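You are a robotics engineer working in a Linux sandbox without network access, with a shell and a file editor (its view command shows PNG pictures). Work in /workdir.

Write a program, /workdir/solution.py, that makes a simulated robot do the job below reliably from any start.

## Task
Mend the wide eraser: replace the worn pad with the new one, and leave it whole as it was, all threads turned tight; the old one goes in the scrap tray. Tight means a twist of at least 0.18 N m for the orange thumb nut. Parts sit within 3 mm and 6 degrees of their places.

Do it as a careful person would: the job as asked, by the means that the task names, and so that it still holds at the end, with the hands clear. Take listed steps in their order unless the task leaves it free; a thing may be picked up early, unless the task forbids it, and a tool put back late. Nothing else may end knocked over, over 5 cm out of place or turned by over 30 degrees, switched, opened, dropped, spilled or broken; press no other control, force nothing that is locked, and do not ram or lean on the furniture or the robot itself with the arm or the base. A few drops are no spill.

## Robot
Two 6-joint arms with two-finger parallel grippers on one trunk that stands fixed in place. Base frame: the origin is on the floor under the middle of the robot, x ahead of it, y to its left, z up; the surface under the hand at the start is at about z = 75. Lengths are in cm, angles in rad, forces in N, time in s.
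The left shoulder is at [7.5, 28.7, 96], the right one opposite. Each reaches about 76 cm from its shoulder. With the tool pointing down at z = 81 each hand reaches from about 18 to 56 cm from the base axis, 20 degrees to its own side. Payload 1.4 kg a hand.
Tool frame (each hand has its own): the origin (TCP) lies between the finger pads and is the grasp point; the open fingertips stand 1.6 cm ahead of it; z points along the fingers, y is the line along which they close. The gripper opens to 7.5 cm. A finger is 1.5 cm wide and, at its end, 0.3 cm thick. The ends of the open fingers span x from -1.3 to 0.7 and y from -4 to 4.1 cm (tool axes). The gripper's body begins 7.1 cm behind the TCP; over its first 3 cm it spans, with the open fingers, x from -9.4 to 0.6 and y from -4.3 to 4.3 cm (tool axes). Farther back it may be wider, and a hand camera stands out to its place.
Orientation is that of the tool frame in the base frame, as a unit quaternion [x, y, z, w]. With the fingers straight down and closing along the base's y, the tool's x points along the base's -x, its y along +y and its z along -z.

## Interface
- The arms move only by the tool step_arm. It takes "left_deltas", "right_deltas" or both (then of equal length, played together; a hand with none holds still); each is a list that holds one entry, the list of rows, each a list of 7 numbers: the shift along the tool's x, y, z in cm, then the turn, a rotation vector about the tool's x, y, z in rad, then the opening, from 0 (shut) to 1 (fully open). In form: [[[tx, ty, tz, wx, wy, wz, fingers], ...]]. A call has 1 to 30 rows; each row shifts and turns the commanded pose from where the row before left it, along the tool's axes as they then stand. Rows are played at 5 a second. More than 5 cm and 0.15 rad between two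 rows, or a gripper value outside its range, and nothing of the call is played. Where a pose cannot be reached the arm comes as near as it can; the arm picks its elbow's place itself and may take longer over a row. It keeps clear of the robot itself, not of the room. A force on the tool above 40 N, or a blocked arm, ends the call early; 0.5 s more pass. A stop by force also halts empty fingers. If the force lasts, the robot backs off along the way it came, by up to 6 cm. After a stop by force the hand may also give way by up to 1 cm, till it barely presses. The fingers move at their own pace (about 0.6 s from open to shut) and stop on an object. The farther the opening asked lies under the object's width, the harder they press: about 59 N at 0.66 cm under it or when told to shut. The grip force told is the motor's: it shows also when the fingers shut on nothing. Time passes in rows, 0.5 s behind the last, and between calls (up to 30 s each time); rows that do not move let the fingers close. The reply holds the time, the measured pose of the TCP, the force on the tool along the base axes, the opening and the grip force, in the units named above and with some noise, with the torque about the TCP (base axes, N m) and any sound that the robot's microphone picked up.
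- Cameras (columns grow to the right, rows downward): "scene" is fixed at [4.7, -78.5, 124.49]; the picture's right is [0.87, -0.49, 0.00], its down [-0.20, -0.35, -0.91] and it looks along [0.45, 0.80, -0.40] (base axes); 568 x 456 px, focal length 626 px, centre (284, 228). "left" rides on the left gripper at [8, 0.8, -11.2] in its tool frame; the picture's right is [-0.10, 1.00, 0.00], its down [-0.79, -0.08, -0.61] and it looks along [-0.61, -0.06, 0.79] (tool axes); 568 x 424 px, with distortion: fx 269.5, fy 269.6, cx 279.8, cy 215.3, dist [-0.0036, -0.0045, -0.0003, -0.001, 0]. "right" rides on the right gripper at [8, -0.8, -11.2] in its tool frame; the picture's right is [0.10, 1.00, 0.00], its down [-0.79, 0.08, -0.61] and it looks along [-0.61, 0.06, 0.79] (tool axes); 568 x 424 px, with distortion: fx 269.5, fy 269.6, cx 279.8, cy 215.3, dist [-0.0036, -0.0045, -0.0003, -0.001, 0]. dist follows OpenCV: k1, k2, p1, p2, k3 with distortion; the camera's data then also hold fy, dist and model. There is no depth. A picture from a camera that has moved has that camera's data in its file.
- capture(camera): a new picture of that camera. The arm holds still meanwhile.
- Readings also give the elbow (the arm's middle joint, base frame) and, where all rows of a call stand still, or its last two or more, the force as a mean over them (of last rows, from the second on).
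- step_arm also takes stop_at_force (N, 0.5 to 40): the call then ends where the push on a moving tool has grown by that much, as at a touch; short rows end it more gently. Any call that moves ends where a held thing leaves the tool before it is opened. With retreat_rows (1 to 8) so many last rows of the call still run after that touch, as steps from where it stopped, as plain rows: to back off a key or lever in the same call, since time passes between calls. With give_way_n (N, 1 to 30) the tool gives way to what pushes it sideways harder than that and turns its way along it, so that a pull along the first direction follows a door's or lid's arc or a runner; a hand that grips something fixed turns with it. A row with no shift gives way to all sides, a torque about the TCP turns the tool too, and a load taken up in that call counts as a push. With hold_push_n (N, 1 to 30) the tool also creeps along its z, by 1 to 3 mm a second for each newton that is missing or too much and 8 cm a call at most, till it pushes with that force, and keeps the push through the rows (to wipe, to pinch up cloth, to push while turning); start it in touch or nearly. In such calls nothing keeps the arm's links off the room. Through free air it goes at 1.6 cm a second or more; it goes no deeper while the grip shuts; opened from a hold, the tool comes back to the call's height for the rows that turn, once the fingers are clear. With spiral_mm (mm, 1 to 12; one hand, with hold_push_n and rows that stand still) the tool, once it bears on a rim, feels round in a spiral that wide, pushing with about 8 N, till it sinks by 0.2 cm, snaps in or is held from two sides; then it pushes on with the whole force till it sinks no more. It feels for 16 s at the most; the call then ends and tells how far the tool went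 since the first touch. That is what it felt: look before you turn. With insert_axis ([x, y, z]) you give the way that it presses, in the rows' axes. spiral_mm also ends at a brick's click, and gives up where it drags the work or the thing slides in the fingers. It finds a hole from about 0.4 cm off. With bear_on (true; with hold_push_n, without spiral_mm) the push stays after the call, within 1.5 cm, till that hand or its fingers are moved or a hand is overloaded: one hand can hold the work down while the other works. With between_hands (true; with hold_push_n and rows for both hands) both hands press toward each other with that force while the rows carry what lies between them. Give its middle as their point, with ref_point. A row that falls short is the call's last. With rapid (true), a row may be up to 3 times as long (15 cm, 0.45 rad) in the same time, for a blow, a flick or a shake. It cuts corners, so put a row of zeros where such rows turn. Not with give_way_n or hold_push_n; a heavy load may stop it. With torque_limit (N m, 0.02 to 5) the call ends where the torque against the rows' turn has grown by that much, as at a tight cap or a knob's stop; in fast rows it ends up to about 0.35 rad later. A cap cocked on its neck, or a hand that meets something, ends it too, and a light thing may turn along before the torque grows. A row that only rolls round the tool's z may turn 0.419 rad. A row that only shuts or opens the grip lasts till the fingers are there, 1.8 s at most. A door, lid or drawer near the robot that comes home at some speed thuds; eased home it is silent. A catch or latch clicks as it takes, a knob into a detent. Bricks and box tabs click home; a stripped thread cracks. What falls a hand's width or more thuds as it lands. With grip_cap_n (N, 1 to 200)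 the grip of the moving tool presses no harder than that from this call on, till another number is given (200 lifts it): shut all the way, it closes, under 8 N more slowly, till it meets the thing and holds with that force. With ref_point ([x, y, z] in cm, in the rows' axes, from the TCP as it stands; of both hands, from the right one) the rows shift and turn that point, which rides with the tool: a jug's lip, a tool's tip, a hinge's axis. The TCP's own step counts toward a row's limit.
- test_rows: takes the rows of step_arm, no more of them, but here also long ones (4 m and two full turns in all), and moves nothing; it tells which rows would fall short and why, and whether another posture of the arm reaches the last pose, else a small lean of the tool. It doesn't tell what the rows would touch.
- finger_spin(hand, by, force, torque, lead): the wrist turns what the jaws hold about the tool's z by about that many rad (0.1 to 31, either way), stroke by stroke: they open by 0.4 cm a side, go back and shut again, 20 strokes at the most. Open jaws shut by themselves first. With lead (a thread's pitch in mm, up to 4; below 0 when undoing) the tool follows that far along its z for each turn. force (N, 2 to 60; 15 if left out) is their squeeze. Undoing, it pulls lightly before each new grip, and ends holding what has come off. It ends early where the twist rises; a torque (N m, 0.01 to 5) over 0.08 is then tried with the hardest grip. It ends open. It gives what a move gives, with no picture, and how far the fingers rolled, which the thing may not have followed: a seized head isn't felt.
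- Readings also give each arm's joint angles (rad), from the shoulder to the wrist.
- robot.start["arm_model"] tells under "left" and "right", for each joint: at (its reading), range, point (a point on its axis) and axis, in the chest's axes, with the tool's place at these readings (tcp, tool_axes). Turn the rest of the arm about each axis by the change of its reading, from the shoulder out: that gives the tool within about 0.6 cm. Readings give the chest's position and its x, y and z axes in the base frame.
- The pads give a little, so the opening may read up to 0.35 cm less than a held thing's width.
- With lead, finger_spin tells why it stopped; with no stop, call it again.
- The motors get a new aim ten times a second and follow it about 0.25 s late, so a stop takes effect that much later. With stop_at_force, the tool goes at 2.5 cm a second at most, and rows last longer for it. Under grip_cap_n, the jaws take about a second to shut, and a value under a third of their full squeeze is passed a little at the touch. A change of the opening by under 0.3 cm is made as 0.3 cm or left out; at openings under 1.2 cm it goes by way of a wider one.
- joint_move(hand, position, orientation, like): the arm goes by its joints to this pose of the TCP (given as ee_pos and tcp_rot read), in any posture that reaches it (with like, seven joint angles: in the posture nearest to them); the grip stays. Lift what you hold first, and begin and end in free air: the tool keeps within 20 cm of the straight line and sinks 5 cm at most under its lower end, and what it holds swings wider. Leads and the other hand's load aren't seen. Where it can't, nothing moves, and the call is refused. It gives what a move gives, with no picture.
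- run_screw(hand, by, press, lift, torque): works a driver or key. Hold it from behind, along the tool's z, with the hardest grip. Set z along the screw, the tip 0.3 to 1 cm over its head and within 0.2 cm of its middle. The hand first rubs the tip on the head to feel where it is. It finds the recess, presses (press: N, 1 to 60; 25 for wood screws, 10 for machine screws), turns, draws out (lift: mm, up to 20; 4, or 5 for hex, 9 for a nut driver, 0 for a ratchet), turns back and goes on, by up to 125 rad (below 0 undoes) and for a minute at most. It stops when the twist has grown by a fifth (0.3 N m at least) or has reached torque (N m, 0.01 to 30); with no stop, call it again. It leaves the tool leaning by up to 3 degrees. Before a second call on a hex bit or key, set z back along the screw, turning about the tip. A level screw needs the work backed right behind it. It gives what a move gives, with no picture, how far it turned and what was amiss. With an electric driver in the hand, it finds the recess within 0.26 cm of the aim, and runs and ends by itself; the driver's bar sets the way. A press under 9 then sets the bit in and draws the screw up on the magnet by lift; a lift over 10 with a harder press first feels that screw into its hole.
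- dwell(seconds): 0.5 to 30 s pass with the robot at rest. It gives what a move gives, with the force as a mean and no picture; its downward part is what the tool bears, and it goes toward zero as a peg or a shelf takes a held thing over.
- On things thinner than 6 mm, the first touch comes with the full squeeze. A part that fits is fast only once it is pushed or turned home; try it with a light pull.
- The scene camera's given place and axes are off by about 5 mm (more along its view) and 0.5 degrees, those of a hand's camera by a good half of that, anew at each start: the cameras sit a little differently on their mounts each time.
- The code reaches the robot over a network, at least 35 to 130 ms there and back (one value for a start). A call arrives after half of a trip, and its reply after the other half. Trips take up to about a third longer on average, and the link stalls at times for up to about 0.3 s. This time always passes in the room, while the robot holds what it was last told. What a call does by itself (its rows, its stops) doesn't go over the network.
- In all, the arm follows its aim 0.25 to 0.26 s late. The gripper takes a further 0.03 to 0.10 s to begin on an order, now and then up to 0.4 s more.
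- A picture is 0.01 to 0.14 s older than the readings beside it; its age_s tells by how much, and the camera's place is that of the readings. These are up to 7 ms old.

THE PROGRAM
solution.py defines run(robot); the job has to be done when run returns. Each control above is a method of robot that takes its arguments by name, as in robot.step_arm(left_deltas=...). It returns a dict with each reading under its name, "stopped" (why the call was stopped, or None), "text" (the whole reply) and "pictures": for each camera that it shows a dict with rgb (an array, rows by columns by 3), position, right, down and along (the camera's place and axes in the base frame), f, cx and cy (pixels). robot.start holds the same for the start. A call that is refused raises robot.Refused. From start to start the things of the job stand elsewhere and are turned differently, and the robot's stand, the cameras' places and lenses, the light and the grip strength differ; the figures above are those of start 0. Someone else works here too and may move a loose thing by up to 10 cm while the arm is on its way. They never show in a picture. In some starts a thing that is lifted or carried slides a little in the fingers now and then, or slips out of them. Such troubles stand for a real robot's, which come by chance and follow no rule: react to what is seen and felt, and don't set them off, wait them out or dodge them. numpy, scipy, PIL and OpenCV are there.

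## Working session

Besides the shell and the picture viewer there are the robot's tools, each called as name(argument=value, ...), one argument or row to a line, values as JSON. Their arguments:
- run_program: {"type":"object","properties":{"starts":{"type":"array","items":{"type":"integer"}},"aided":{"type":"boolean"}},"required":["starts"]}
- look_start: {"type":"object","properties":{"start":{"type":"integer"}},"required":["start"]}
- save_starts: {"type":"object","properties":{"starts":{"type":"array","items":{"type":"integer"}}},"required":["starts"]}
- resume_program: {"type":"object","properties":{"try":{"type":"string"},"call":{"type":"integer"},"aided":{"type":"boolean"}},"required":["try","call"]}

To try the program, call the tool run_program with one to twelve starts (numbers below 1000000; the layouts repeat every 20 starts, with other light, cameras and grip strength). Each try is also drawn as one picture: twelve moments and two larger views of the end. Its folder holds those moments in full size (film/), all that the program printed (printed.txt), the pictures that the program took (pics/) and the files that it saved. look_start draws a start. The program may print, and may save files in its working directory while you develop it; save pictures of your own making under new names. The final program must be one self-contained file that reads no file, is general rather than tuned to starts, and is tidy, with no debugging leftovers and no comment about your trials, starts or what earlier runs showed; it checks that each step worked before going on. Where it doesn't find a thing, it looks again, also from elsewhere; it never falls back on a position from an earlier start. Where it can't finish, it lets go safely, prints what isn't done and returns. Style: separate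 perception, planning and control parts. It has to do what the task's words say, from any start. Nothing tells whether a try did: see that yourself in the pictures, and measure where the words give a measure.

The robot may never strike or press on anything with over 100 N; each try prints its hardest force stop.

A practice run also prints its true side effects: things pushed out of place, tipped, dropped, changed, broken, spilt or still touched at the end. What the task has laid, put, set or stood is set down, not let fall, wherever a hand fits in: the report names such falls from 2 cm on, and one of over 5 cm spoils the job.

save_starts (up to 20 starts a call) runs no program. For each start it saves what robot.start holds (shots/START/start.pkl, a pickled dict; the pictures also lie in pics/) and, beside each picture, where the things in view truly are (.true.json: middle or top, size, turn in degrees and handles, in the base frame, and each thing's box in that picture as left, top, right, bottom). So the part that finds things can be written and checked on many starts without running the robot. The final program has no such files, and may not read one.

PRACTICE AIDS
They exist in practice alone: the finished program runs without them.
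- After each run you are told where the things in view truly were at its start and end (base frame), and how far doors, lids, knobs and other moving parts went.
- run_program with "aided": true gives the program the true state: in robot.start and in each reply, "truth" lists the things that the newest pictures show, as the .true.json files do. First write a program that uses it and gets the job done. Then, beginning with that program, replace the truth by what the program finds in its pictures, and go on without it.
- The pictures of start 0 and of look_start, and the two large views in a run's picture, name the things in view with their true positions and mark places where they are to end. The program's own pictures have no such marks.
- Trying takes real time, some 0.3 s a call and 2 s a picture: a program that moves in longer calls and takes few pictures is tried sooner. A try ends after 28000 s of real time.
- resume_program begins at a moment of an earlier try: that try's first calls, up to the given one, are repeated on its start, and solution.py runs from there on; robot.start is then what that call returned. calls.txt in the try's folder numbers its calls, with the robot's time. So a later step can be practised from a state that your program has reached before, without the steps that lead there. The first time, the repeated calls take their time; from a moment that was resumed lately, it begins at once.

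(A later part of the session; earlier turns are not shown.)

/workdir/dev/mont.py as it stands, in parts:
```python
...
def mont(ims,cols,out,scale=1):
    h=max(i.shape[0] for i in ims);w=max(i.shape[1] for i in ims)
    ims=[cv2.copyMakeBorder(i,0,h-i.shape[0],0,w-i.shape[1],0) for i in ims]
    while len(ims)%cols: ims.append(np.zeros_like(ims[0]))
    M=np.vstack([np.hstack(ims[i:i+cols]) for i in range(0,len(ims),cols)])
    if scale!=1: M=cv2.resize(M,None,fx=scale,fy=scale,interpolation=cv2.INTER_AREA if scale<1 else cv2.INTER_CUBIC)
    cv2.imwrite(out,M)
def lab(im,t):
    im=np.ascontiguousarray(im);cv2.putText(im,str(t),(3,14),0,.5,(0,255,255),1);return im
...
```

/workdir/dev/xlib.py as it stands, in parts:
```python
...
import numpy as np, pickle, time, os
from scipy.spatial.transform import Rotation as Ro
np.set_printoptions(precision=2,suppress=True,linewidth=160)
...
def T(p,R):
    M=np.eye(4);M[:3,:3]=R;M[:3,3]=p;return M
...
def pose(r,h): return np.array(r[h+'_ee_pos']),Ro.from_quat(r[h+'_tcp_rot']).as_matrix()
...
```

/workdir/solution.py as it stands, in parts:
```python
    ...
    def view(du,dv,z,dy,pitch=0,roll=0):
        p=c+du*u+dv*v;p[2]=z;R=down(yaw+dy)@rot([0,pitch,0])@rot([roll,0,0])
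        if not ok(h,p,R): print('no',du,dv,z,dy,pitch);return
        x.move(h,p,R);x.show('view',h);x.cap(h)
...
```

View /workdir/v/a.png

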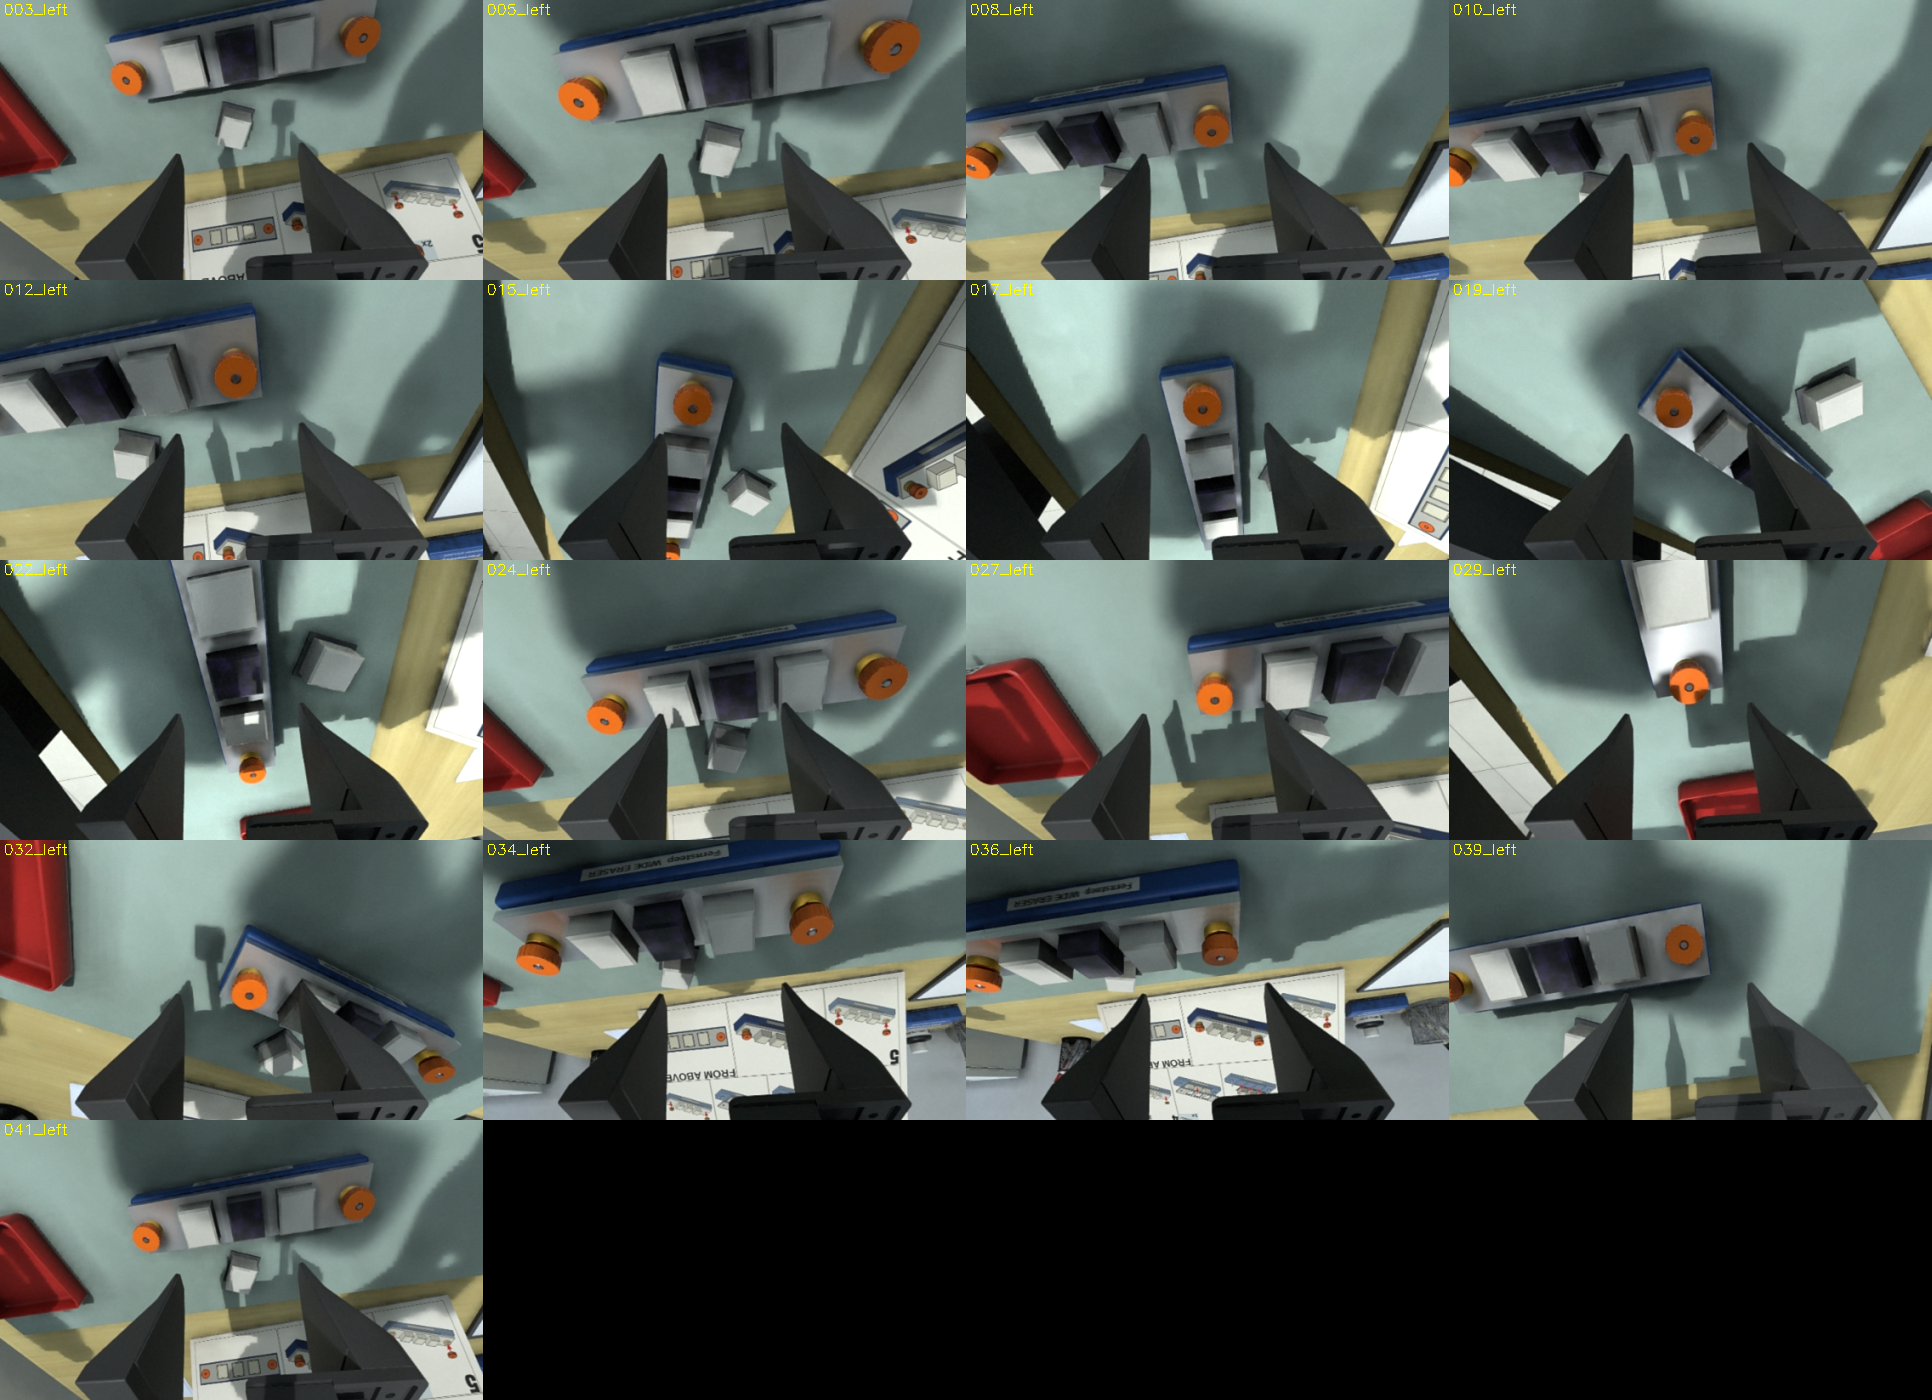

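```bash
cd /workdir; python3 - <<'E'
import sys;sys.path.insert(0,'dev')
from mont import *
def c(n,x0,y0,w=180,h=140,s=4):
    im=cv2.imread(f'runs/003_start13/pics/{n:03d}_left.png');im=cv2.convertScaleAbs(im,alpha=115/im.mean())
    return cv2.resize(im[y0:y0+h,x0:x0+w],None,fx=s,fy=s,interpolation=cv2.INTER_CUBIC)
mont([c(5,340,0),c(36,170,10),c(34,20,40),c(19,310,60)],2,'v/a.png')
E
```

```text
(no output)
```

View /workdir/v/a.png

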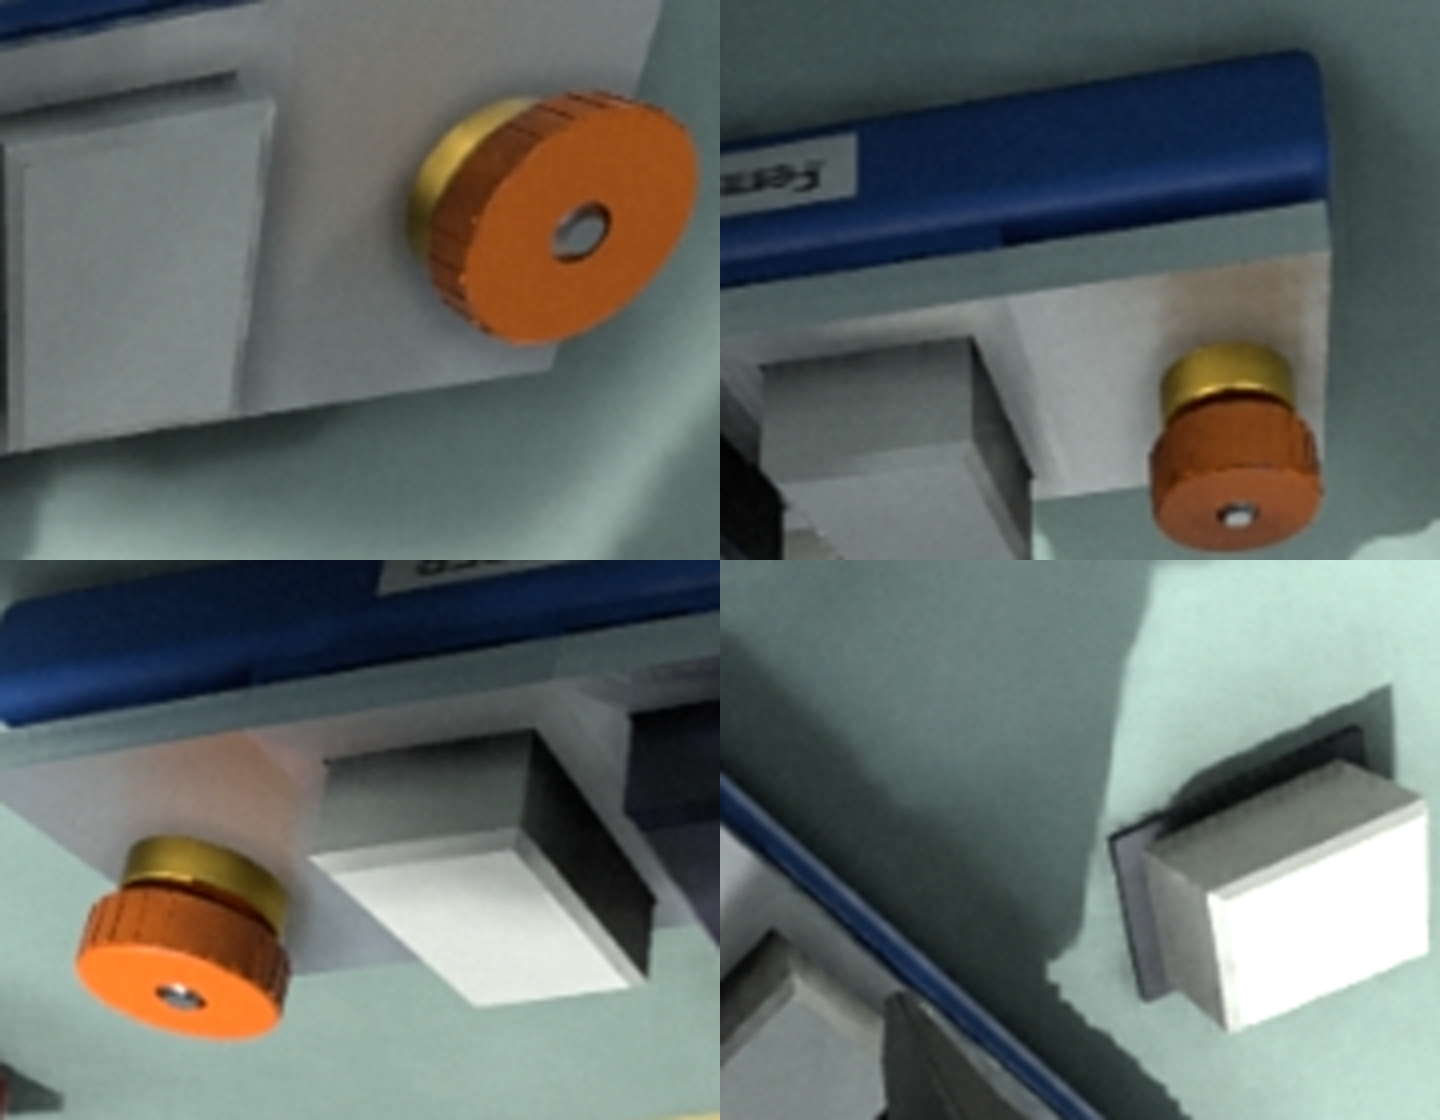

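```bash
cd /workdir; ls runs/003_start13/pics/*.png | tail -8 | xargs -n1 basename | tr '\n' ' '; python3 - <<'E'
import sys;sys.path.insert(0,'dev')
from mont import *
import pickle
L=pickle.load(open('runs/003_start13/log.pkl','rb'))
P=[r['pictures']['left'] for n,k,r in L if n=='capture' and k['camera']=='left'][-6:]
ims=[]
for p in (P[0],P[2],P[4],P[5]):
    im=p['rgb'][:,:,::-1].astype(float)/255
    im=(im**.55*255).astype(np.uint8)[150:400,60:530]
    im=cv2.resize(im,None,fx=2,fy=2,interpolation=cv2.INTER_CUBIC)
    for x in range(100,530,50):
        for y in range(150,400,50): cv2.circle(im,(int((x-60)*2+.5),int((y-150)*2+.5)),1,(0,0,255),-1)
    ims.append(lab(im,p['state']['left_opening']))
mont(ims,2,'v/a.png')
E
```

```text
046_left.png 049_left.png 051_left.png 053_left.png 056_left.png 058_left.png 060_left.png 061_scene.png 
```

View /workdir/v/a.png

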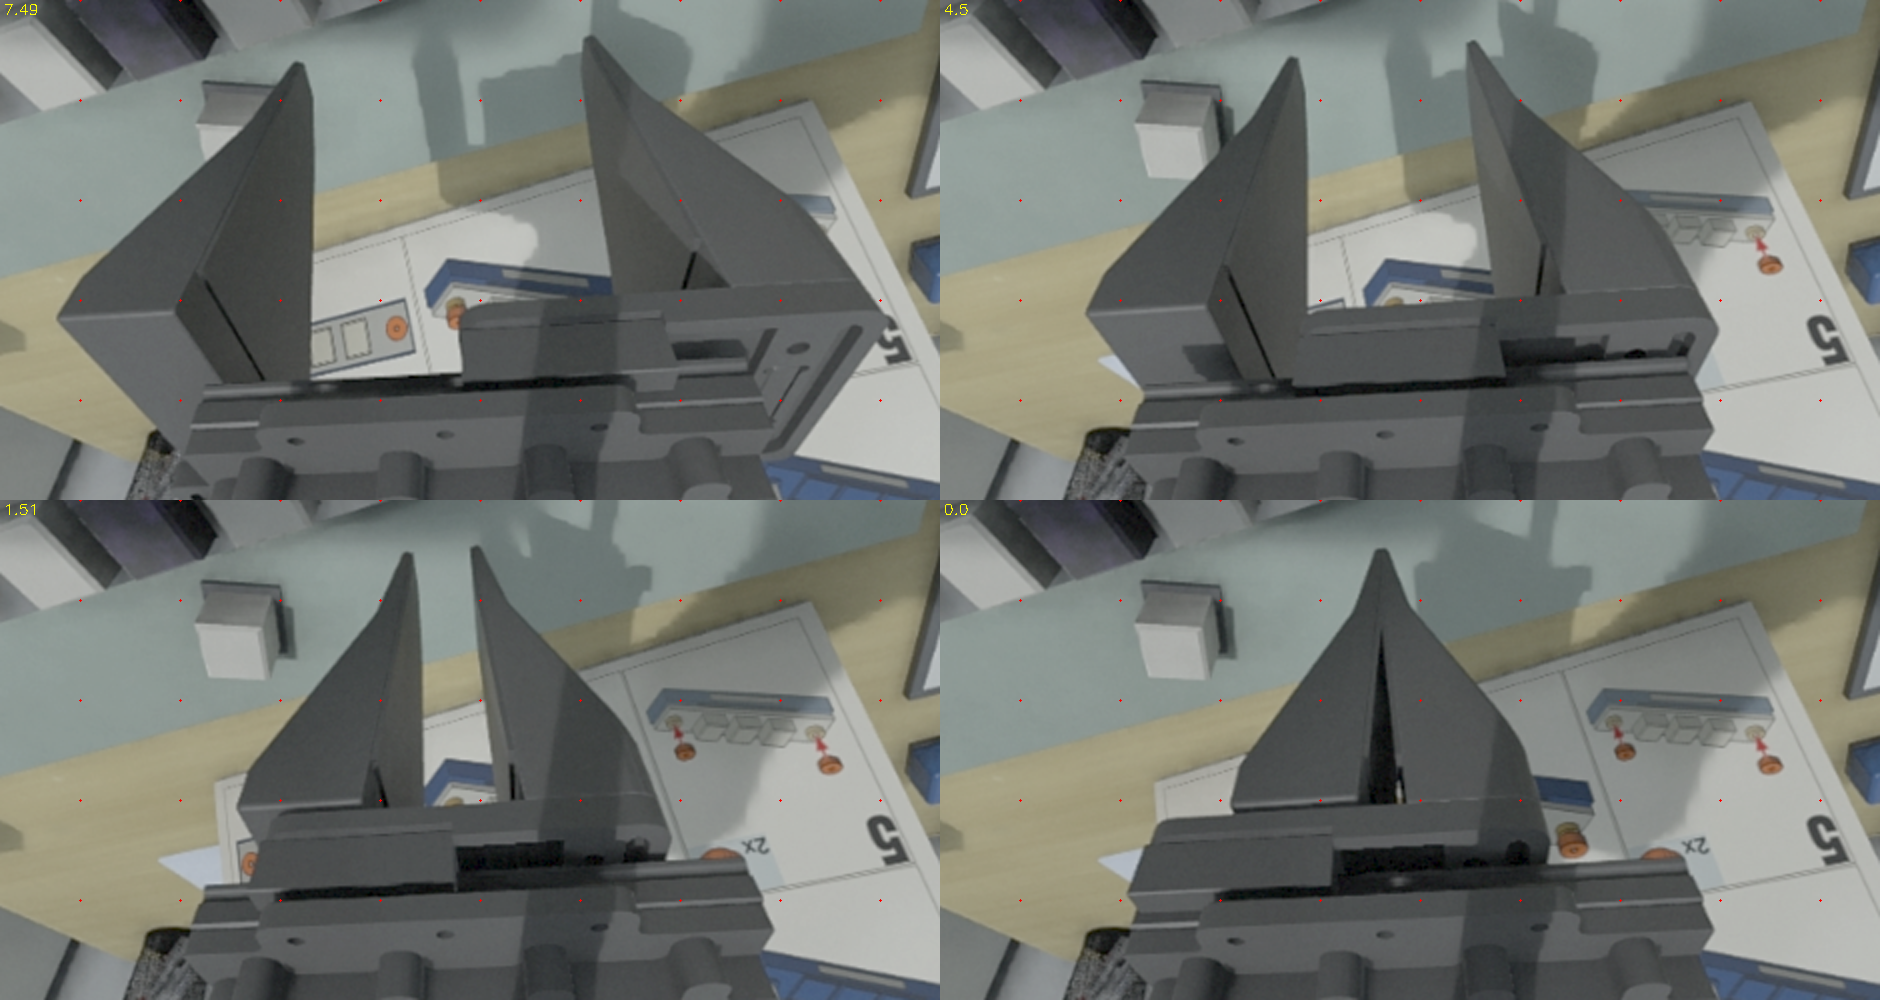

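```bash
cd /workdir; ls . dev runs; cat > /tmp/f.py <<'E'
import sys;sys.path.insert(0,'/workdir/dev')
from xlib import *
import cv2
L=pickle.load(open('runs/003_start13/log.pkl','rb'))
P=[r['pictures']['left'] for n,k,r in L if n=='capture' and k['camera']=='left'][-6:]
p=P[0];pp,R=pose(p['state'],'left')
C=np.column_stack([p['right'],p['down'],p['along']]);Ct=R.T@C;ct=R.T@(p['position']-pp)
np.set_printoptions(precision=4);print(Ct,ct)
np.set_printoptions(precision=2)
def ray(u,v):
    x=cv2.undistortPoints(np.array([[[u,v]]],float),np.array([[p['f'],0,p['cx']],[0,p['fy'],p['cy']],[0,0,1]]),p['dist'])[0,0]
    return Ct@[x[0],x[1],1]
def tri(obs,sg):
    A=np.zeros((3,3));b=np.zeros(3)
    for (X,Y,o) in obs:
        d=ray((X%940)/2+60-.25,(Y%500)/2+150-.25);d/=np.linalg.norm(d);c=ct-[0,sg*o/2,0]
        M=np.eye(3)-np.outer(d,d);A+=M;b+=M@c
    return np.linalg.solve(A,b)
print('tipL',tri([(299,63,7.49),(1294,58,4.5),(408,553,1.51)],-1))
print('tipR',tri([(589,37,7.49),(1472,42,4.5),(476,546,1.51)],1))
print('outer corner L',tri([(58,317,7.49),(1087,313,4.5),(238,808,1.51),(1232,806,0)],-1))
print('outer knee L',tri([(82,280,7.49),(1104,276,4.5),(247,772,1.51),(1238,770,0)],-1))
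print('neck L',tri([(258,122,7.49),(1259,116,4.5),(378,611,1.51),(1356,608,0)],-1))
print('inner corner L',tri([(177,314,7.49),(1208,307,4.5),(362,803,1.51)],-1))
print('slot L',tri([(205,281,7.49),(1225,268,4.5),(376,767,1.51)],-1))
print('back tip L',tri([(313,98,7.49),(1304,88,4.5)],-1))
E
python3 /tmp/f.py
```

```text
.:
dev
pics
runs
shots
solution.py
start0
v

dev:
__pycache__
mont.py
xlib.py

runs:
002_start0
003_start13
[[-0.0963 -0.7872 -0.6091]
 [ 0.9953 -0.0751 -0.0601]
 [ 0.0016 -0.6121  0.7908]] [  7.9573   0.6905 -11.15  ]
tipL [ 0.86 -0.12  1.58]
tipR [0.87 0.19 1.64]
outer corner L [ 1.08 -2.29 -6.28]
outer knee L [ 0.93 -2.42 -5.47]
neck L [ 0.76 -0.65 -0.88]
inner corner L [ 0.84 -0.48 -6.14]
slot L [ 0.72 -0.37 -5.36]
back tip L [-0.17  0.    1.51]
```

```bash
mkdir -p /workdir/src && cd /workdir/src && cat > a_geometry.py <<'E'
import itertools
from dataclasses import dataclass, field

import cv2
import numpy as np
from scipy.spatial.transform import Rotation

# ======================================================================================
# Geometry: poses are 4 x 4 matrices, lengths are in cm and angles in rad
# ======================================================================================

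X, Y, Z = np.eye(3)
inv = np.linalg.inv
norm = np.linalg.norm


def unit(v):
    return v / np.maximum(norm(v, axis=-1, keepdims=True), 1e-12)


def wrap(angle, period=2 * np.pi):
    return (angle + period / 2) % period - period / 2


def rot(vector):
    return cv2.Rodrigues(np.asarray(vector, float))[0]


def rotvec(matrix):
    return Rotation.from_matrix(matrix[:3, :3]).as_rotvec()


def pose(position=(0, 0, 0), rotation=None):
    matrix = np.eye(4)
    matrix[:3, 3] = position
    if rotation is not None:
        matrix[:3, :3] = rotation
    return matrix


def shift(x=0.0, y=0.0, z=0.0):
    return pose((x, y, z))


def turn(vector):
    return pose(rotation=rot(vector))


def flat(x, y, z, yaw=0.0):
    """The pose of something that stands upright."""
    return pose((x, y, z), rot(Z * yaw))


def place_of(matrix):
    return matrix[:3, 3].copy()


def yaw_of(matrix):
    return np.arctan2(matrix[1, 0], matrix[0, 0])


def tilt_of(matrix):
    return np.arccos(np.clip(matrix[2, 2], -1, 1))


def apply(matrix, points):
    return np.asarray(points, float) @ matrix[:3, :3].T + matrix[:3, 3]


def to_twist(matrix):
    return np.concatenate([matrix[:3, 3], rotvec(matrix)])


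def from_twist(twist):
    return pose(twist[:3], rot(twist[3:]))


def between(start, end, share):
    """The pose that lies a share of the way from start to end."""
    return start @ from_twist(share * to_twist(inv(start) @ end))
E
cat > b_solids.py <<'E'


# ======================================================================================
# Perception: the shapes that are looked for
# ======================================================================================

COLOURS = {
    "board": (0.86, 1.03, 1.00), "blue": (0.22, 0.55, 1.35), "orange": (1.60, 0.62, 0.16),
    "brass": (1.25, 1.00, 0.28), "red": (1.60, 0.20, 0.20), "steel": (1.00, 1.00, 1.04),
    "felt": (1.00, 1.00, 0.96), "worn": (0.95, 0.92, 1.15), "plate": (0.98, 0.97, 1.06),
    "finger": (1.00, 1.00, 1.00), "hole": (1.00, 1.00, 1.00), "unknown": (1.00, 1.00, 1.00),
}
MATERIALS = list(COLOURS)
VIVID = ["blue", "orange", "red", "brass"]
SAMPLE_STEP = 0.25


def along_line(start, end, step=SAMPLE_STEP, margin=0.1):
    """Points on a straight edge, and its direction at each."""
    length = norm(end - start)
    count = max(1, int((length - 2 * margin) / step))
    share = (margin + (np.arange(count) + 0.5) / count * (length - 2 * margin)) / length
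    return start + np.outer(share, end - start), np.tile(unit(end - start), (count, 1))


def joined(edges):
    if not edges:
        return np.zeros((0, 3)), np.zeros((0, 3))
    return np.vstack([e[0] for e in edges]), np.vstack([e[1] for e in edges])


class Box:
    """An upright box; with rounded edges only its silhouette counts as outline."""

    def __init__(self, material, length, width, foot, top, x=0.0, y=0.0, rounding=0.0):
        self.material, self.rounding = material, rounding
        self.middle = np.array([x, y, (foot + top) / 2])
        self.half = np.array([length, width, top - foot]) / 2
        normals = [sign * axis for axis in np.eye(3) for sign in (1, -1)]
        if rounding:
            normals += [unit(a + b) for a, b in itertools.combinations(normals, 2) if a @ b == 0]
        normals = np.array(normals)
        reach = np.abs(normals) @ (self.half - rounding) + rounding
        self.planes = np.column_stack([normals, normals @ self.middle + reach])

    def outline(self, eye):
        edges, core = [], self.half - self.rounding
        for k, sign_a, sign_b in itertools.product(range(3), (1, -1), (1, -1)):
            along, a, b = np.roll(np.eye(3), -k, axis=0) * [[1], [sign_a], [sign_b]]
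            middle = self.middle + (a + b) * core
            facing = int((eye - middle) @ a > self.rounding) + int((eye - middle) @ b > self.rounding)
            if facing == 0 or (facing == 2 and self.rounding):
                continue
            if self.rounding:
                outward = unit(np.cross(along, middle - eye))
                middle = middle + self.rounding * outward * np.sign(outward @ (a + b))
            edges.append(along_line(middle - along * core, middle + along * core))
        return joined(edges)


class Cylinder:
    """An upright cylinder."""

    def __init__(self, material, radius, foot, top, x=0.0, y=0.0):
        self.material, self.radius, self.foot, self.top = material, radius, foot, top
        self.axis = np.array([x, y, 0.0])
        sides = self.spokes(20)
        self.planes = np.vstack([np.column_stack([sides, sides @ self.axis + radius * 0.995]),
                                 [0, 0, 1, top], [0, 0, -1, -foot]])

    @staticmethod
    def spokes(count):
        angles = np.arange(count) * 2 * np.pi / count
        return np.column_stack([np.cos(angles), np.sin(angles), np.zeros(count)])

    def outline(self, eye):
        spokes = self.spokes(int(np.clip(self.radius * 40, 14, 52)))
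        offset = (eye - self.axis) * [1, 1, 0]
        near = spokes @ offset > self.radius
        edges = []
        for height, faces_eye in ((self.top, eye[2] > self.top), (self.foot, eye[2] < self.foot)):
            shown = spokes[near | faces_eye]
            edges.append((self.axis + self.radius * shown + Z * height, np.cross(Z, shown)))
        if norm(offset) > self.radius and self.top - self.foot > 0.3:
            for sign in (1, -1):
                spoke = rot(Z * sign * np.arccos(self.radius / norm(offset))) @ unit(offset)
                limb = self.axis + self.radius * spoke
                edges.append(along_line(limb + Z * self.foot, limb + Z * self.top, 0.16, 0.05))
        return joined(edges)


class Hull:
    """A convex shape that only hides other things."""

    def __init__(self, material, corners):
        self.material = material
        planes = np.unique(ConvexHull(corners).equations.round(5), axis=0)
        self.planes = planes * [1, 1, 1, -1]

    @staticmethod
    def outline(eye):
        return joined([])


def cast(bodies, rays):
    """How far rays from the camera go to each solid of bodies, given as (solids, pose) pairs."""
    depths = []
    for solids, placed in bodies:
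        eye, ways = place_of(inv(placed)), rays @ placed[:3, :3]
        for solid in solids:
            slope = ways @ solid.planes[:, :3].T
            crossing = (solid.planes[:, 3] - solid.planes[:, :3] @ eye) / np.where(slope == 0, 1e-9, slope)
            enter = np.where(slope < 0, crossing, -np.inf).max(axis=1)
            leave = np.where(slope >= 0, crossing, np.inf).min(axis=1)
            depths.append(np.where((enter < leave) & (enter > 0), enter, np.inf))
    return np.array(depths)
E
sed -i 's/^from scipy.spatial.transform import Rotation/from scipy.spatial import ConvexHull\nfrom scipy.spatial.transform import Rotation/' a_geometry.py
cat > c_fit.py <<'E'


# ======================================================================================
# Perception: pictures, and fitting a shape's outline to one
# ======================================================================================


class View:
    """A picture with its lens and the place that is read for its camera."""

    def __init__(self, picture):
        self.rgb = picture["rgb"].astype(np.float32)
        self.smooth = cv2.GaussianBlur(self.rgb, (0, 0), 0.7)
        self.focal = np.array([picture["f"], picture.get("fy", picture["f"])], float)
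        self.centre = np.array([picture["cx"], picture["cy"]], float) - 0.5
        self.lens = np.array(picture.get("dist", np.zeros(5)), float)
        self.size = np.array(self.rgb.shape[1::-1])
        axes = np.column_stack([picture["right"], picture["down"], picture["along"]])
        self.camera = pose(picture["position"], Rotation.from_matrix(axes).as_matrix())
        self.cast = np.ones(3)

    def distortion(self, plane):
        k1, k2, p1, p2, k3 = self.lens
        x, y = np.clip(plane, -1.5, 1.5).T
        r2 = x * x + y * y
        radial = r2 * (k1 + r2 * (k2 + r2 * k3))
        return np.column_stack([x * radial + 2 * p1 * x * y + p2 * (r2 + 2 * x * x),
                                y * radial + 2 * p2 * x * y + p1 * (r2 + 2 * y * y)])

    def project(self, points):
        """Pixels of points given in the camera's frame."""
        points = np.atleast_2d(points)
        plane = points[:, :2] / np.maximum(points[:, 2:], 0.1)
        return (plane + self.distortion(plane)) * self.focal + self.centre

    def rays(self, pixels):
        """Unit rays, in the camera's frame, through pixels."""
        seen = (np.atleast_2d(pixels) - self.centre) / self.focal
        plane = seen
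        for _ in range(3):
            plane = seen - self.distortion(plane)
        return unit(np.column_stack([plane, np.ones(len(plane))]))

    def holds(self, pixels, margin=0):
        return np.all((pixels > margin) & (pixels < self.size - 1 - margin), axis=-1)

    def colours(self, pixels):
        """Smoothed colours at a table of pixels."""
        pixels = pixels.astype(np.float32)
        return cv2.remap(self.smooth, pixels[..., 0], pixels[..., 1], cv2.INTER_LINEAR,
                         borderMode=cv2.BORDER_REPLICATE) / self.cast


def colour_filters():
    """For two materials, the colour mix that steps between them but is blind to the plainer one."""
    filters = np.zeros((len(MATERIALS), len(MATERIALS), 3))
    for (i, first), (j, second) in itertools.permutations(enumerate(MATERIALS), 2):
        ranks = [VIVID.index(m) if m in VIVID else len(VIVID) for m in (first, second)]
        if ranks[0] < ranks[1]:
            vivid, plain = unit(np.array(COLOURS[first])), unit(np.array(COLOURS[second]))
            mix = unit(vivid - (vivid @ plain) * plain)
            filters[i, j], filters[j, i] = -mix, mix
    return filters


FILTERS = colour_filters()


@dataclass
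class Outline:
    """Points on the edges that should show, with the materials on their two sides."""
    points: np.ndarray
    tangents: np.ndarray
    sides: np.ndarray
    owners: np.ndarray

    def in_picture(self, view, placed):
        pixels = view.project(apply(placed, self.points))
        ways = unit(view.project(apply(placed, self.points + 0.02 * self.tangents)) - pixels)
        return pixels, ways, ways[:, ::-1] * [1, -1]


def visible_outline(view, solids, placed, others=(), background="board"):
    """The edges of solids that neither they nor the other bodies hide."""
    eye = place_of(inv(placed))
    edges = [solid.outline(eye) for solid in solids]
    points, tangents = joined(edges)
    owners = np.repeat(np.arange(len(solids)), [len(e[0]) for e in edges])
    outline = Outline(points, tangents, np.zeros((len(points), 2), int), owners)
    if not len(points):
        return outline
    pixels, _, normals = outline.in_picture(view, placed)
    seen = apply(placed, points)
    keep = view.holds(pixels, 4) & (seen[:, 2] > 2) & (norm(np.cross(unit(seen), tangents @ placed[:3, :3].T), axis=1) > 0.35)
    pixels, normals, seen, owners = pixels[keep], normals[keep], seen[keep], owners[keep]
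    bodies = [(solids, placed), *others]
    materials = np.array([MATERIALS.index(s.material) for body, _ in bodies for s in body])
    rays = np.vstack([unit(seen), view.rays(pixels - 1.5 * normals), view.rays(pixels + 1.5 * normals)])
    depths = cast(bodies, rays).reshape(len(materials), 3, -1)
    first, hit = depths.argmin(axis=0), np.isfinite(depths.min(axis=0))
    sides = np.where(hit, materials[first], MATERIALS.index(background))[1:].T
    own = (first[1:] == owners) & hit[1:]
    depths[owners, 0, np.arange(len(owners))] = np.inf
    shown = (depths[:, 0].min(axis=0) > norm(seen, axis=1) - 0.12) & own.any(axis=0)
    shown &= (sides != MATERIALS.index("unknown")).all(axis=1)
    shown &= own.all(axis=0) | (sides[:, 0] != sides[:, 1]) | (sides[:, 0] != MATERIALS.index("blue"))
    return Outline(points[keep][shown], tangents[keep][shown], sides[shown], owners[shown])


def edge_candidates(view, outline, placed, reach):
    """For each outline point, where across it the picture has a fitting edge, and how clear."""
    pixels, ways, normals = outline.in_picture(view, placed)
    offsets = np.arange(-np.ceil(reach) - 2, np.ceil(reach) + 2.1, 0.5)
    line = pixels[:, None] + offsets[:, None] * normals[:, None]
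    profile = sum(view.colours(line + along * ways[:, None]) for along in (-1.3, 0, 1.3)) / 3
    slope = (profile[:, 4:] - profile[:, :-4]) / 2
    level = norm(profile[:, 4:] + profile[:, :-4], axis=2) / 2
    filters = FILTERS[outline.sides[:, 0], outline.sides[:, 1]]
    by_colour = filters.any(axis=1)[:, None]
    response = np.where(by_colour, np.einsum("ntc,nc->nt", slope, filters), norm(slope, axis=2))
    before, here, after = response[:, :-2], response[:, 1:-1], response[:, 2:]
    peak = (here > before) & (here >= after) & (here > 0)
    nudge = 0.25 * (before - after) / np.minimum(before - 2 * here + after, -1e-6)
    contrast = np.maximum(here, 0) / (np.where(by_colour, 2.0, 3.5) + 0.025 * level[:, 1:-1])
    clarity = contrast ** 3 / (1 + contrast ** 3) * np.where(by_colour, 1.0, 0.6)
    clarity *= np.sqrt(np.maximum(here, 0) / np.maximum(here.max(axis=1, keepdims=True), 1e-6))
    clarity *= peak & view.holds(line[:, 3:-3], 1)
    return offsets[3:-3] + np.where(peak, nudge, 0), clarity, normals


def pixel_slopes(view, points, placed, normals):
    """How far each point moves across its edge, in pixels, for a small twist of its body."""
    seen = apply(placed, points)
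    across = normals * view.focal / seen[:, 2:]
    push = np.column_stack([across, -(across * seen[:, :2]).sum(axis=1) / seen[:, 2]]) @ placed[:3, :3]
    return np.hstack([push, np.cross(points, push)])


@dataclass
class Fit:
    """A body's pose in the camera's frame and how well the picture bears it out."""
    placed: np.ndarray
    score: float = 0.0
    count: int = 0
    spread: np.ndarray = field(default_factory=lambda: np.eye(6) * 1e3)


def agreement(view, outline, placed, width=1.0):
    """For each outline point, from 0 to 1, whether the picture has its edge."""
    if not len(outline.points):
        return np.zeros(0)
    offsets, clarity, _ = edge_candidates(view, outline, placed, 3)
    best = np.where(FILTERS[outline.sides[:, 0], outline.sides[:, 1]].any(axis=1), 1.0, 0.6)
    return (clarity * np.exp(-0.5 * (offsets / width) ** 2)).max(axis=1) / best


def fit_outline(view, outline_at, guess, doubt, reach, start=None):
    """Draw an outline onto the picture's edges.

    outline_at gives the outline for a pose, doubt the covariance of the guess as a twist in the
    body's frame, and reach how many pixels the search starts with."""
    placed = guess if start is None else start
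    prior = inv(doubt)
    information = prior
    widths = [*np.geomspace(max(reach / 2, 1.0), 0.9, 2 + int(np.log2(max(reach, 2)) * 1.5)), 0.8]
    for stage, width in enumerate(widths):
        if stage % 2 == 0:
            outline = outline_at(placed)
        if len(outline.points) < 10:
            return Fit(guess)
        offsets, clarity, normals = edge_candidates(view, outline, placed, max(2.5 * width, 3))
        slopes = pixel_slopes(view, outline.points, placed, normals)
        away = to_twist(inv(guess) @ placed)
        step = np.zeros(6)
        for _ in range(6):
            belief = clarity * np.exp(-0.5 * ((offsets - (slopes @ step)[:, None]) / width) ** 2)
            total = belief.sum(axis=1)
            aim = (belief * offsets).sum(axis=1) / np.maximum(total, 1e-9)
            weights = np.minimum(total, 1) * total / (total + 0.15) / (1.5 * width) ** 2
            information = prior + slopes.T @ (slopes * weights[:, None])
            step = np.linalg.solve(information, slopes.T @ (weights * aim) - prior @ away)
        placed = placed @ from_twist(step)
    votes = agreement(view, outline, placed)
    return Fit(placed, float(votes.mean()), len(votes), inv(information))


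def fit_body(view, solids, guess, doubt, reach, others=(), background="board", start=None):
    """Fit solids to the picture while other bodies, as (solids, pose) pairs, may hide them."""
    return fit_outline(view, lambda placed: visible_outline(view, solids, placed, others, background),
                       guess, doubt, reach, start)


def doubt_of(sideways, upward, tilt, yaw):
    return np.diag(np.square([sideways, sideways, upward, tilt, tilt, yaw]))
E
cd /workdir; cat > dev/core.py <<'E'
import glob,pickle,sys,os,time
for _f in sorted(glob.glob('/workdir/src/[a-z]_*.py')): exec(compile(open(_f).read(),_f,'exec'),globals())
np.set_printoptions(precision=2,suppress=True,linewidth=170)
sys.path.insert(0,'/workdir/dev')
from mont import mont,lab
def load(n): return pickle.load(open(glob.glob('/workdir/runs/%03d_*'%n)[0]+'/log.pkl','rb'))
def read_tool(r,h): return pose(r[h+'_ee_pos'],Rotation.from_quat(r[h+'_tcp_rot']).as_matrix())
def draw(view,items,s=3,crop=None,pad=15):
    im=cv2.convertScaleAbs(view.rgb[:,:,::-1],alpha=110/view.rgb.mean());im=cv2.resize(im,None,fx=s,fy=s,interpolation=cv2.INTER_CUBIC)
    allp=[]
    for o,placed in items:
        if not len(o.points): continue
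        px=o.in_picture(view,placed)[0];a=agreement(view,o,placed);allp.append(px)
        for p,v in zip(px,a):
            q=np.round((p+.5)*s-.5).astype(int);im[max(q[1],0):q[1]+2,max(q[0],0):q[0]+2]=(0,255,0) if v>.45 else (255,0,255)
    if crop=='auto' and allp:
        a=np.vstack(allp);crop=[*np.maximum(a.min(0)-pad,0).astype(int),*(a.max(0)+pad).astype(int)]
    if crop is not None and crop!='auto': im=im[int(crop[1]*s):int(crop[3]*s),int(crop[0]*s):int(crop[2]*s)]
    return im
E
cat > /tmp/t1.py <<'E'
import sys;sys.path.insert(0,'/workdir/dev')
from core import *
def model(rb=.35,fl=3.2,fw=4.0,nf=4.6,fr=.15):
    S=[Box('blue',23.6,6,0,2.2,rounding=rb),Box('steel',23.2,5.3,2.6,3.4)]
    for x,m in((-4.7,'felt'),(0,'worn'),(4.7,'felt')): S.append(Box(m,fl,fw,2.6,5.3,x,rounding=fr))
    for x in(-10,10): S+=[Cylinder('brass',1.1,3.4,4.2,x),Cylinder('orange',1.3,nf,5.7,x),Cylinder('hole',.34,5.6,5.72,x)]
    return S
def fingers(o):
    out=[]
    for s in(1,-1):
        c=[(x,s*(o/2+y),z) for x,y,z in[(1,-.15,1.8),(1,.5,1.8),(-.5,-.15,1.8),(-.5,.5,1.8),(1.2,-.15,-6.5),(1.2,2.8,-6),(-7.5,-.15,-6.5),(-7.5,2,-6.5)]]
        out.append(Hull('unknown',c))
    out.append(Box('unknown',11,9,-10,-5.8,-4.3));return out
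if __name__=='__main__':
  L=load(3);E=flat(35.3,10.1,75.9,np.radians(-81.3));S=model();ims=[];err=np.eye(4);res=[]
  for n,k,r in L:
    if n!='capture' or k['camera']!='left': continue
    p=r['pictures']['left'];v=View(p);tool=read_tool(p['state'],'left');mount=inv(tool)@v.camera
    t=time.time();guess=inv(tool@err@mount)@E
    oth=[(fingers(p['state']['left_opening']),inv(mount))]
    f=fit_body(v,S,guess,doubt_of(1.5,1.5,.06,.06),24,oth)
    true=E@inv(f.placed)@inv(mount);d=inv(tool)@true
    if f.score>.5: err=d
    print(len(ims),'%.2f %d %.2fs'%(f.score,f.count,time.time()-t),place_of(true)-place_of(tool),'tool',d[:3,3],np.degrees(rotvec(d)),np.delete(p['state']['left_joint angles'],2))
    ims.append(draw(v,[(visible_outline(v,S,f.placed,oth),f.placed)],2,(0,0,480,260)));res.append((p,f.placed))
  pickle.dump(res,open('/tmp/res3.pkl','wb'))
  mont([ims[i] for i in(1,4,6,9,13,15)],2,'v/a.png')
E
python3 /tmp/t1.py
```

```text
0 0.62 608 0.14s [ 0.32 -0.64 -0.  ] tool [-0.22 -0.68  0.  ] [ 0.74 -3.34  3.75] [0.46 0.59 1.3  1.26 1.57 0.61]
1 0.59 626 0.12s [ 0.21 -0.65  0.  ] tool [-0.11 -0.67  0.  ] [ 0.83 -2.98  3.77] [0.46 0.64 1.46 1.04 1.57 0.61]
2 0.58 661 0.13s [ 0.2  -0.4   0.21] tool [-0.14 -0.43 -0.21] [-0.02 -4.23  3.67] [0.29 0.35 1.91 0.89 1.57 0.45]
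3 0.56 619 0.11s [ 0.22 -0.38  0.24] tool [-0.16 -0.41 -0.23] [-0.06 -4.31  3.63] [0.29 0.36 1.95 0.83 1.57 0.45]
4 0.46 495 0.10s [ 0.56 -0.21 -0.17] tool [-0.52 -0.29  0.17] [ 0.92 -0.76  3.71] [0.25 0.44 1.81 0.88 1.57 0.41]
5 0.63 351 0.09s [ 0.27 -0.88  0.31] tool [-0.9  -0.21 -0.31] [-3.84 -2.37  3.71] [ 0.4   0.4   1.89  0.86  1.57 -0.64]
6 0.52 444 0.10s [ 0.12 -1.07  0.44] tool [-1.07 -0.06 -0.44] [-4.94 -0.93  3.76] [ 0.47  0.3   2.02  0.83  1.57 -0.93]
7 0.50 347 0.10s [-0.24 -1.24  0.72] tool [-1.17  0.46 -0.72] [-4.57  3.72  3.9 ] [ 0.5   0.2   2.14  0.8   1.57 -1.64]
8 0.43 495 0.10s [-0.21 -1.45  0.89] tool [-1.4  -0.44 -0.89] [-5.44  0.93  3.68] [ 0.68  0.51  1.67  0.96  1.57 -0.74]
9 0.37 703 0.13s [ 0.61 -0.82  0.44] tool [-0.47 -0.9  -0.44] [-0.76  3.16  3.75] [0.52 0.54 1.67 0.94 1.57 0.67]
10 0.26 636 0.12s [0.77 0.35 1.79] tool [-0.81  0.23 -1.79] [-4.46  6.49  2.18] [0.68 0.8  1.22 1.12 1.57 0.84]
11 0.41 287 0.06s [-0.21 -1.58  0.16] tool [-1.52 -0.47 -0.16] [-3.93 -0.8   4.1 ] [ 0.83  0.84  1.16  1.15  1.57 -0.59]
12 0.57 667 0.13s [-0.33 -0.85  0.29] tool [ 0.82 -0.4  -0.29] [ 3.67 -2.3   4.  ] [0.67 0.71 1.39 1.05 1.57 1.42]
13 0.56 722 0.13s [-0.13 -0.82  1.04] tool [-0.27 -0.8  -1.04] [ 1.36 -3.66  2.55] [0.57 0.11 2.23 0.42 1.89 0.67]
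14 0.56 635 0.12s [-0.35 -0.77  1.34] tool [-0.37 -0.71 -1.37] [ 0.48 -4.03  2.  ] [ 0.52 -0.11  2.52  0.25  1.93  0.58]
15 0.48 560 0.11s [ 0.07 -0.26 -0.66] tool [-0.29 -0.27  0.6 ] [-0.88 -5.79  4.27] [0.18 0.82 1.29 1.41 1.45 0.32]
16 0.57 725 0.12s [ 0.2  -0.72  0.11] tool [-0.09 -0.74 -0.11] [ 1.04 -3.81  3.72] [0.51 0.47 1.49 1.19 1.56 0.66]
17 0.38 210 0.05s [ 0.05 -0.57 -0.07] tool [ 0.04 -0.57  0.08] [ 1.27 -4.55  3.76] [0.39 0.85 1.09 1.21 1.56 0.55]
18 0.50 399 0.08s [ 0.16 -0.64  0.38] tool [-0.51 -0.42 -0.38] [-3.6  -2.82  2.74] [ 0.43  0.98  0.85  1.31  1.57 -0.21]
19 0.58 769 0.13s [ 0.3  -0.37  0.21] tool [-0.3  -0.37 -0.21] [-0.73 -4.06  3.85] [0.24 0.34 1.83 0.97 1.57 0.23]
20 0.57 768 0.14s [ 0.29 -0.38  0.23] tool [-0.29 -0.37 -0.23] [-0.74 -4.07  3.85] [0.24 0.34 1.83 0.97 1.57 0.23]
21 0.57 764 0.13s [ 0.31 -0.37  0.23] tool [-0.31 -0.37 -0.23] [-0.74 -4.07  3.82] [0.24 0.34 1.83 0.97 1.57 0.23]
22 0.58 763 0.13s [ 0.31 -0.38  0.22] tool [-0.31 -0.37 -0.22] [-0.73 -4.08  3.79] [0.24 0.34 1.83 0.97 1.57 0.23]
23 0.57 763 0.14s [ 0.31 -0.37  0.23] tool [-0.31 -0.37 -0.23] [-0.74 -4.1   3.78] [0.24 0.34 1.83 0.97 1.57 0.23]
24 0.57 763 0.14s [ 0.31 -0.37  0.23] tool [-0.31 -0.37 -0.23] [-0.73 -4.09  3.78] [0.24 0.34 1.83 0.97 1.57 0.23]
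```

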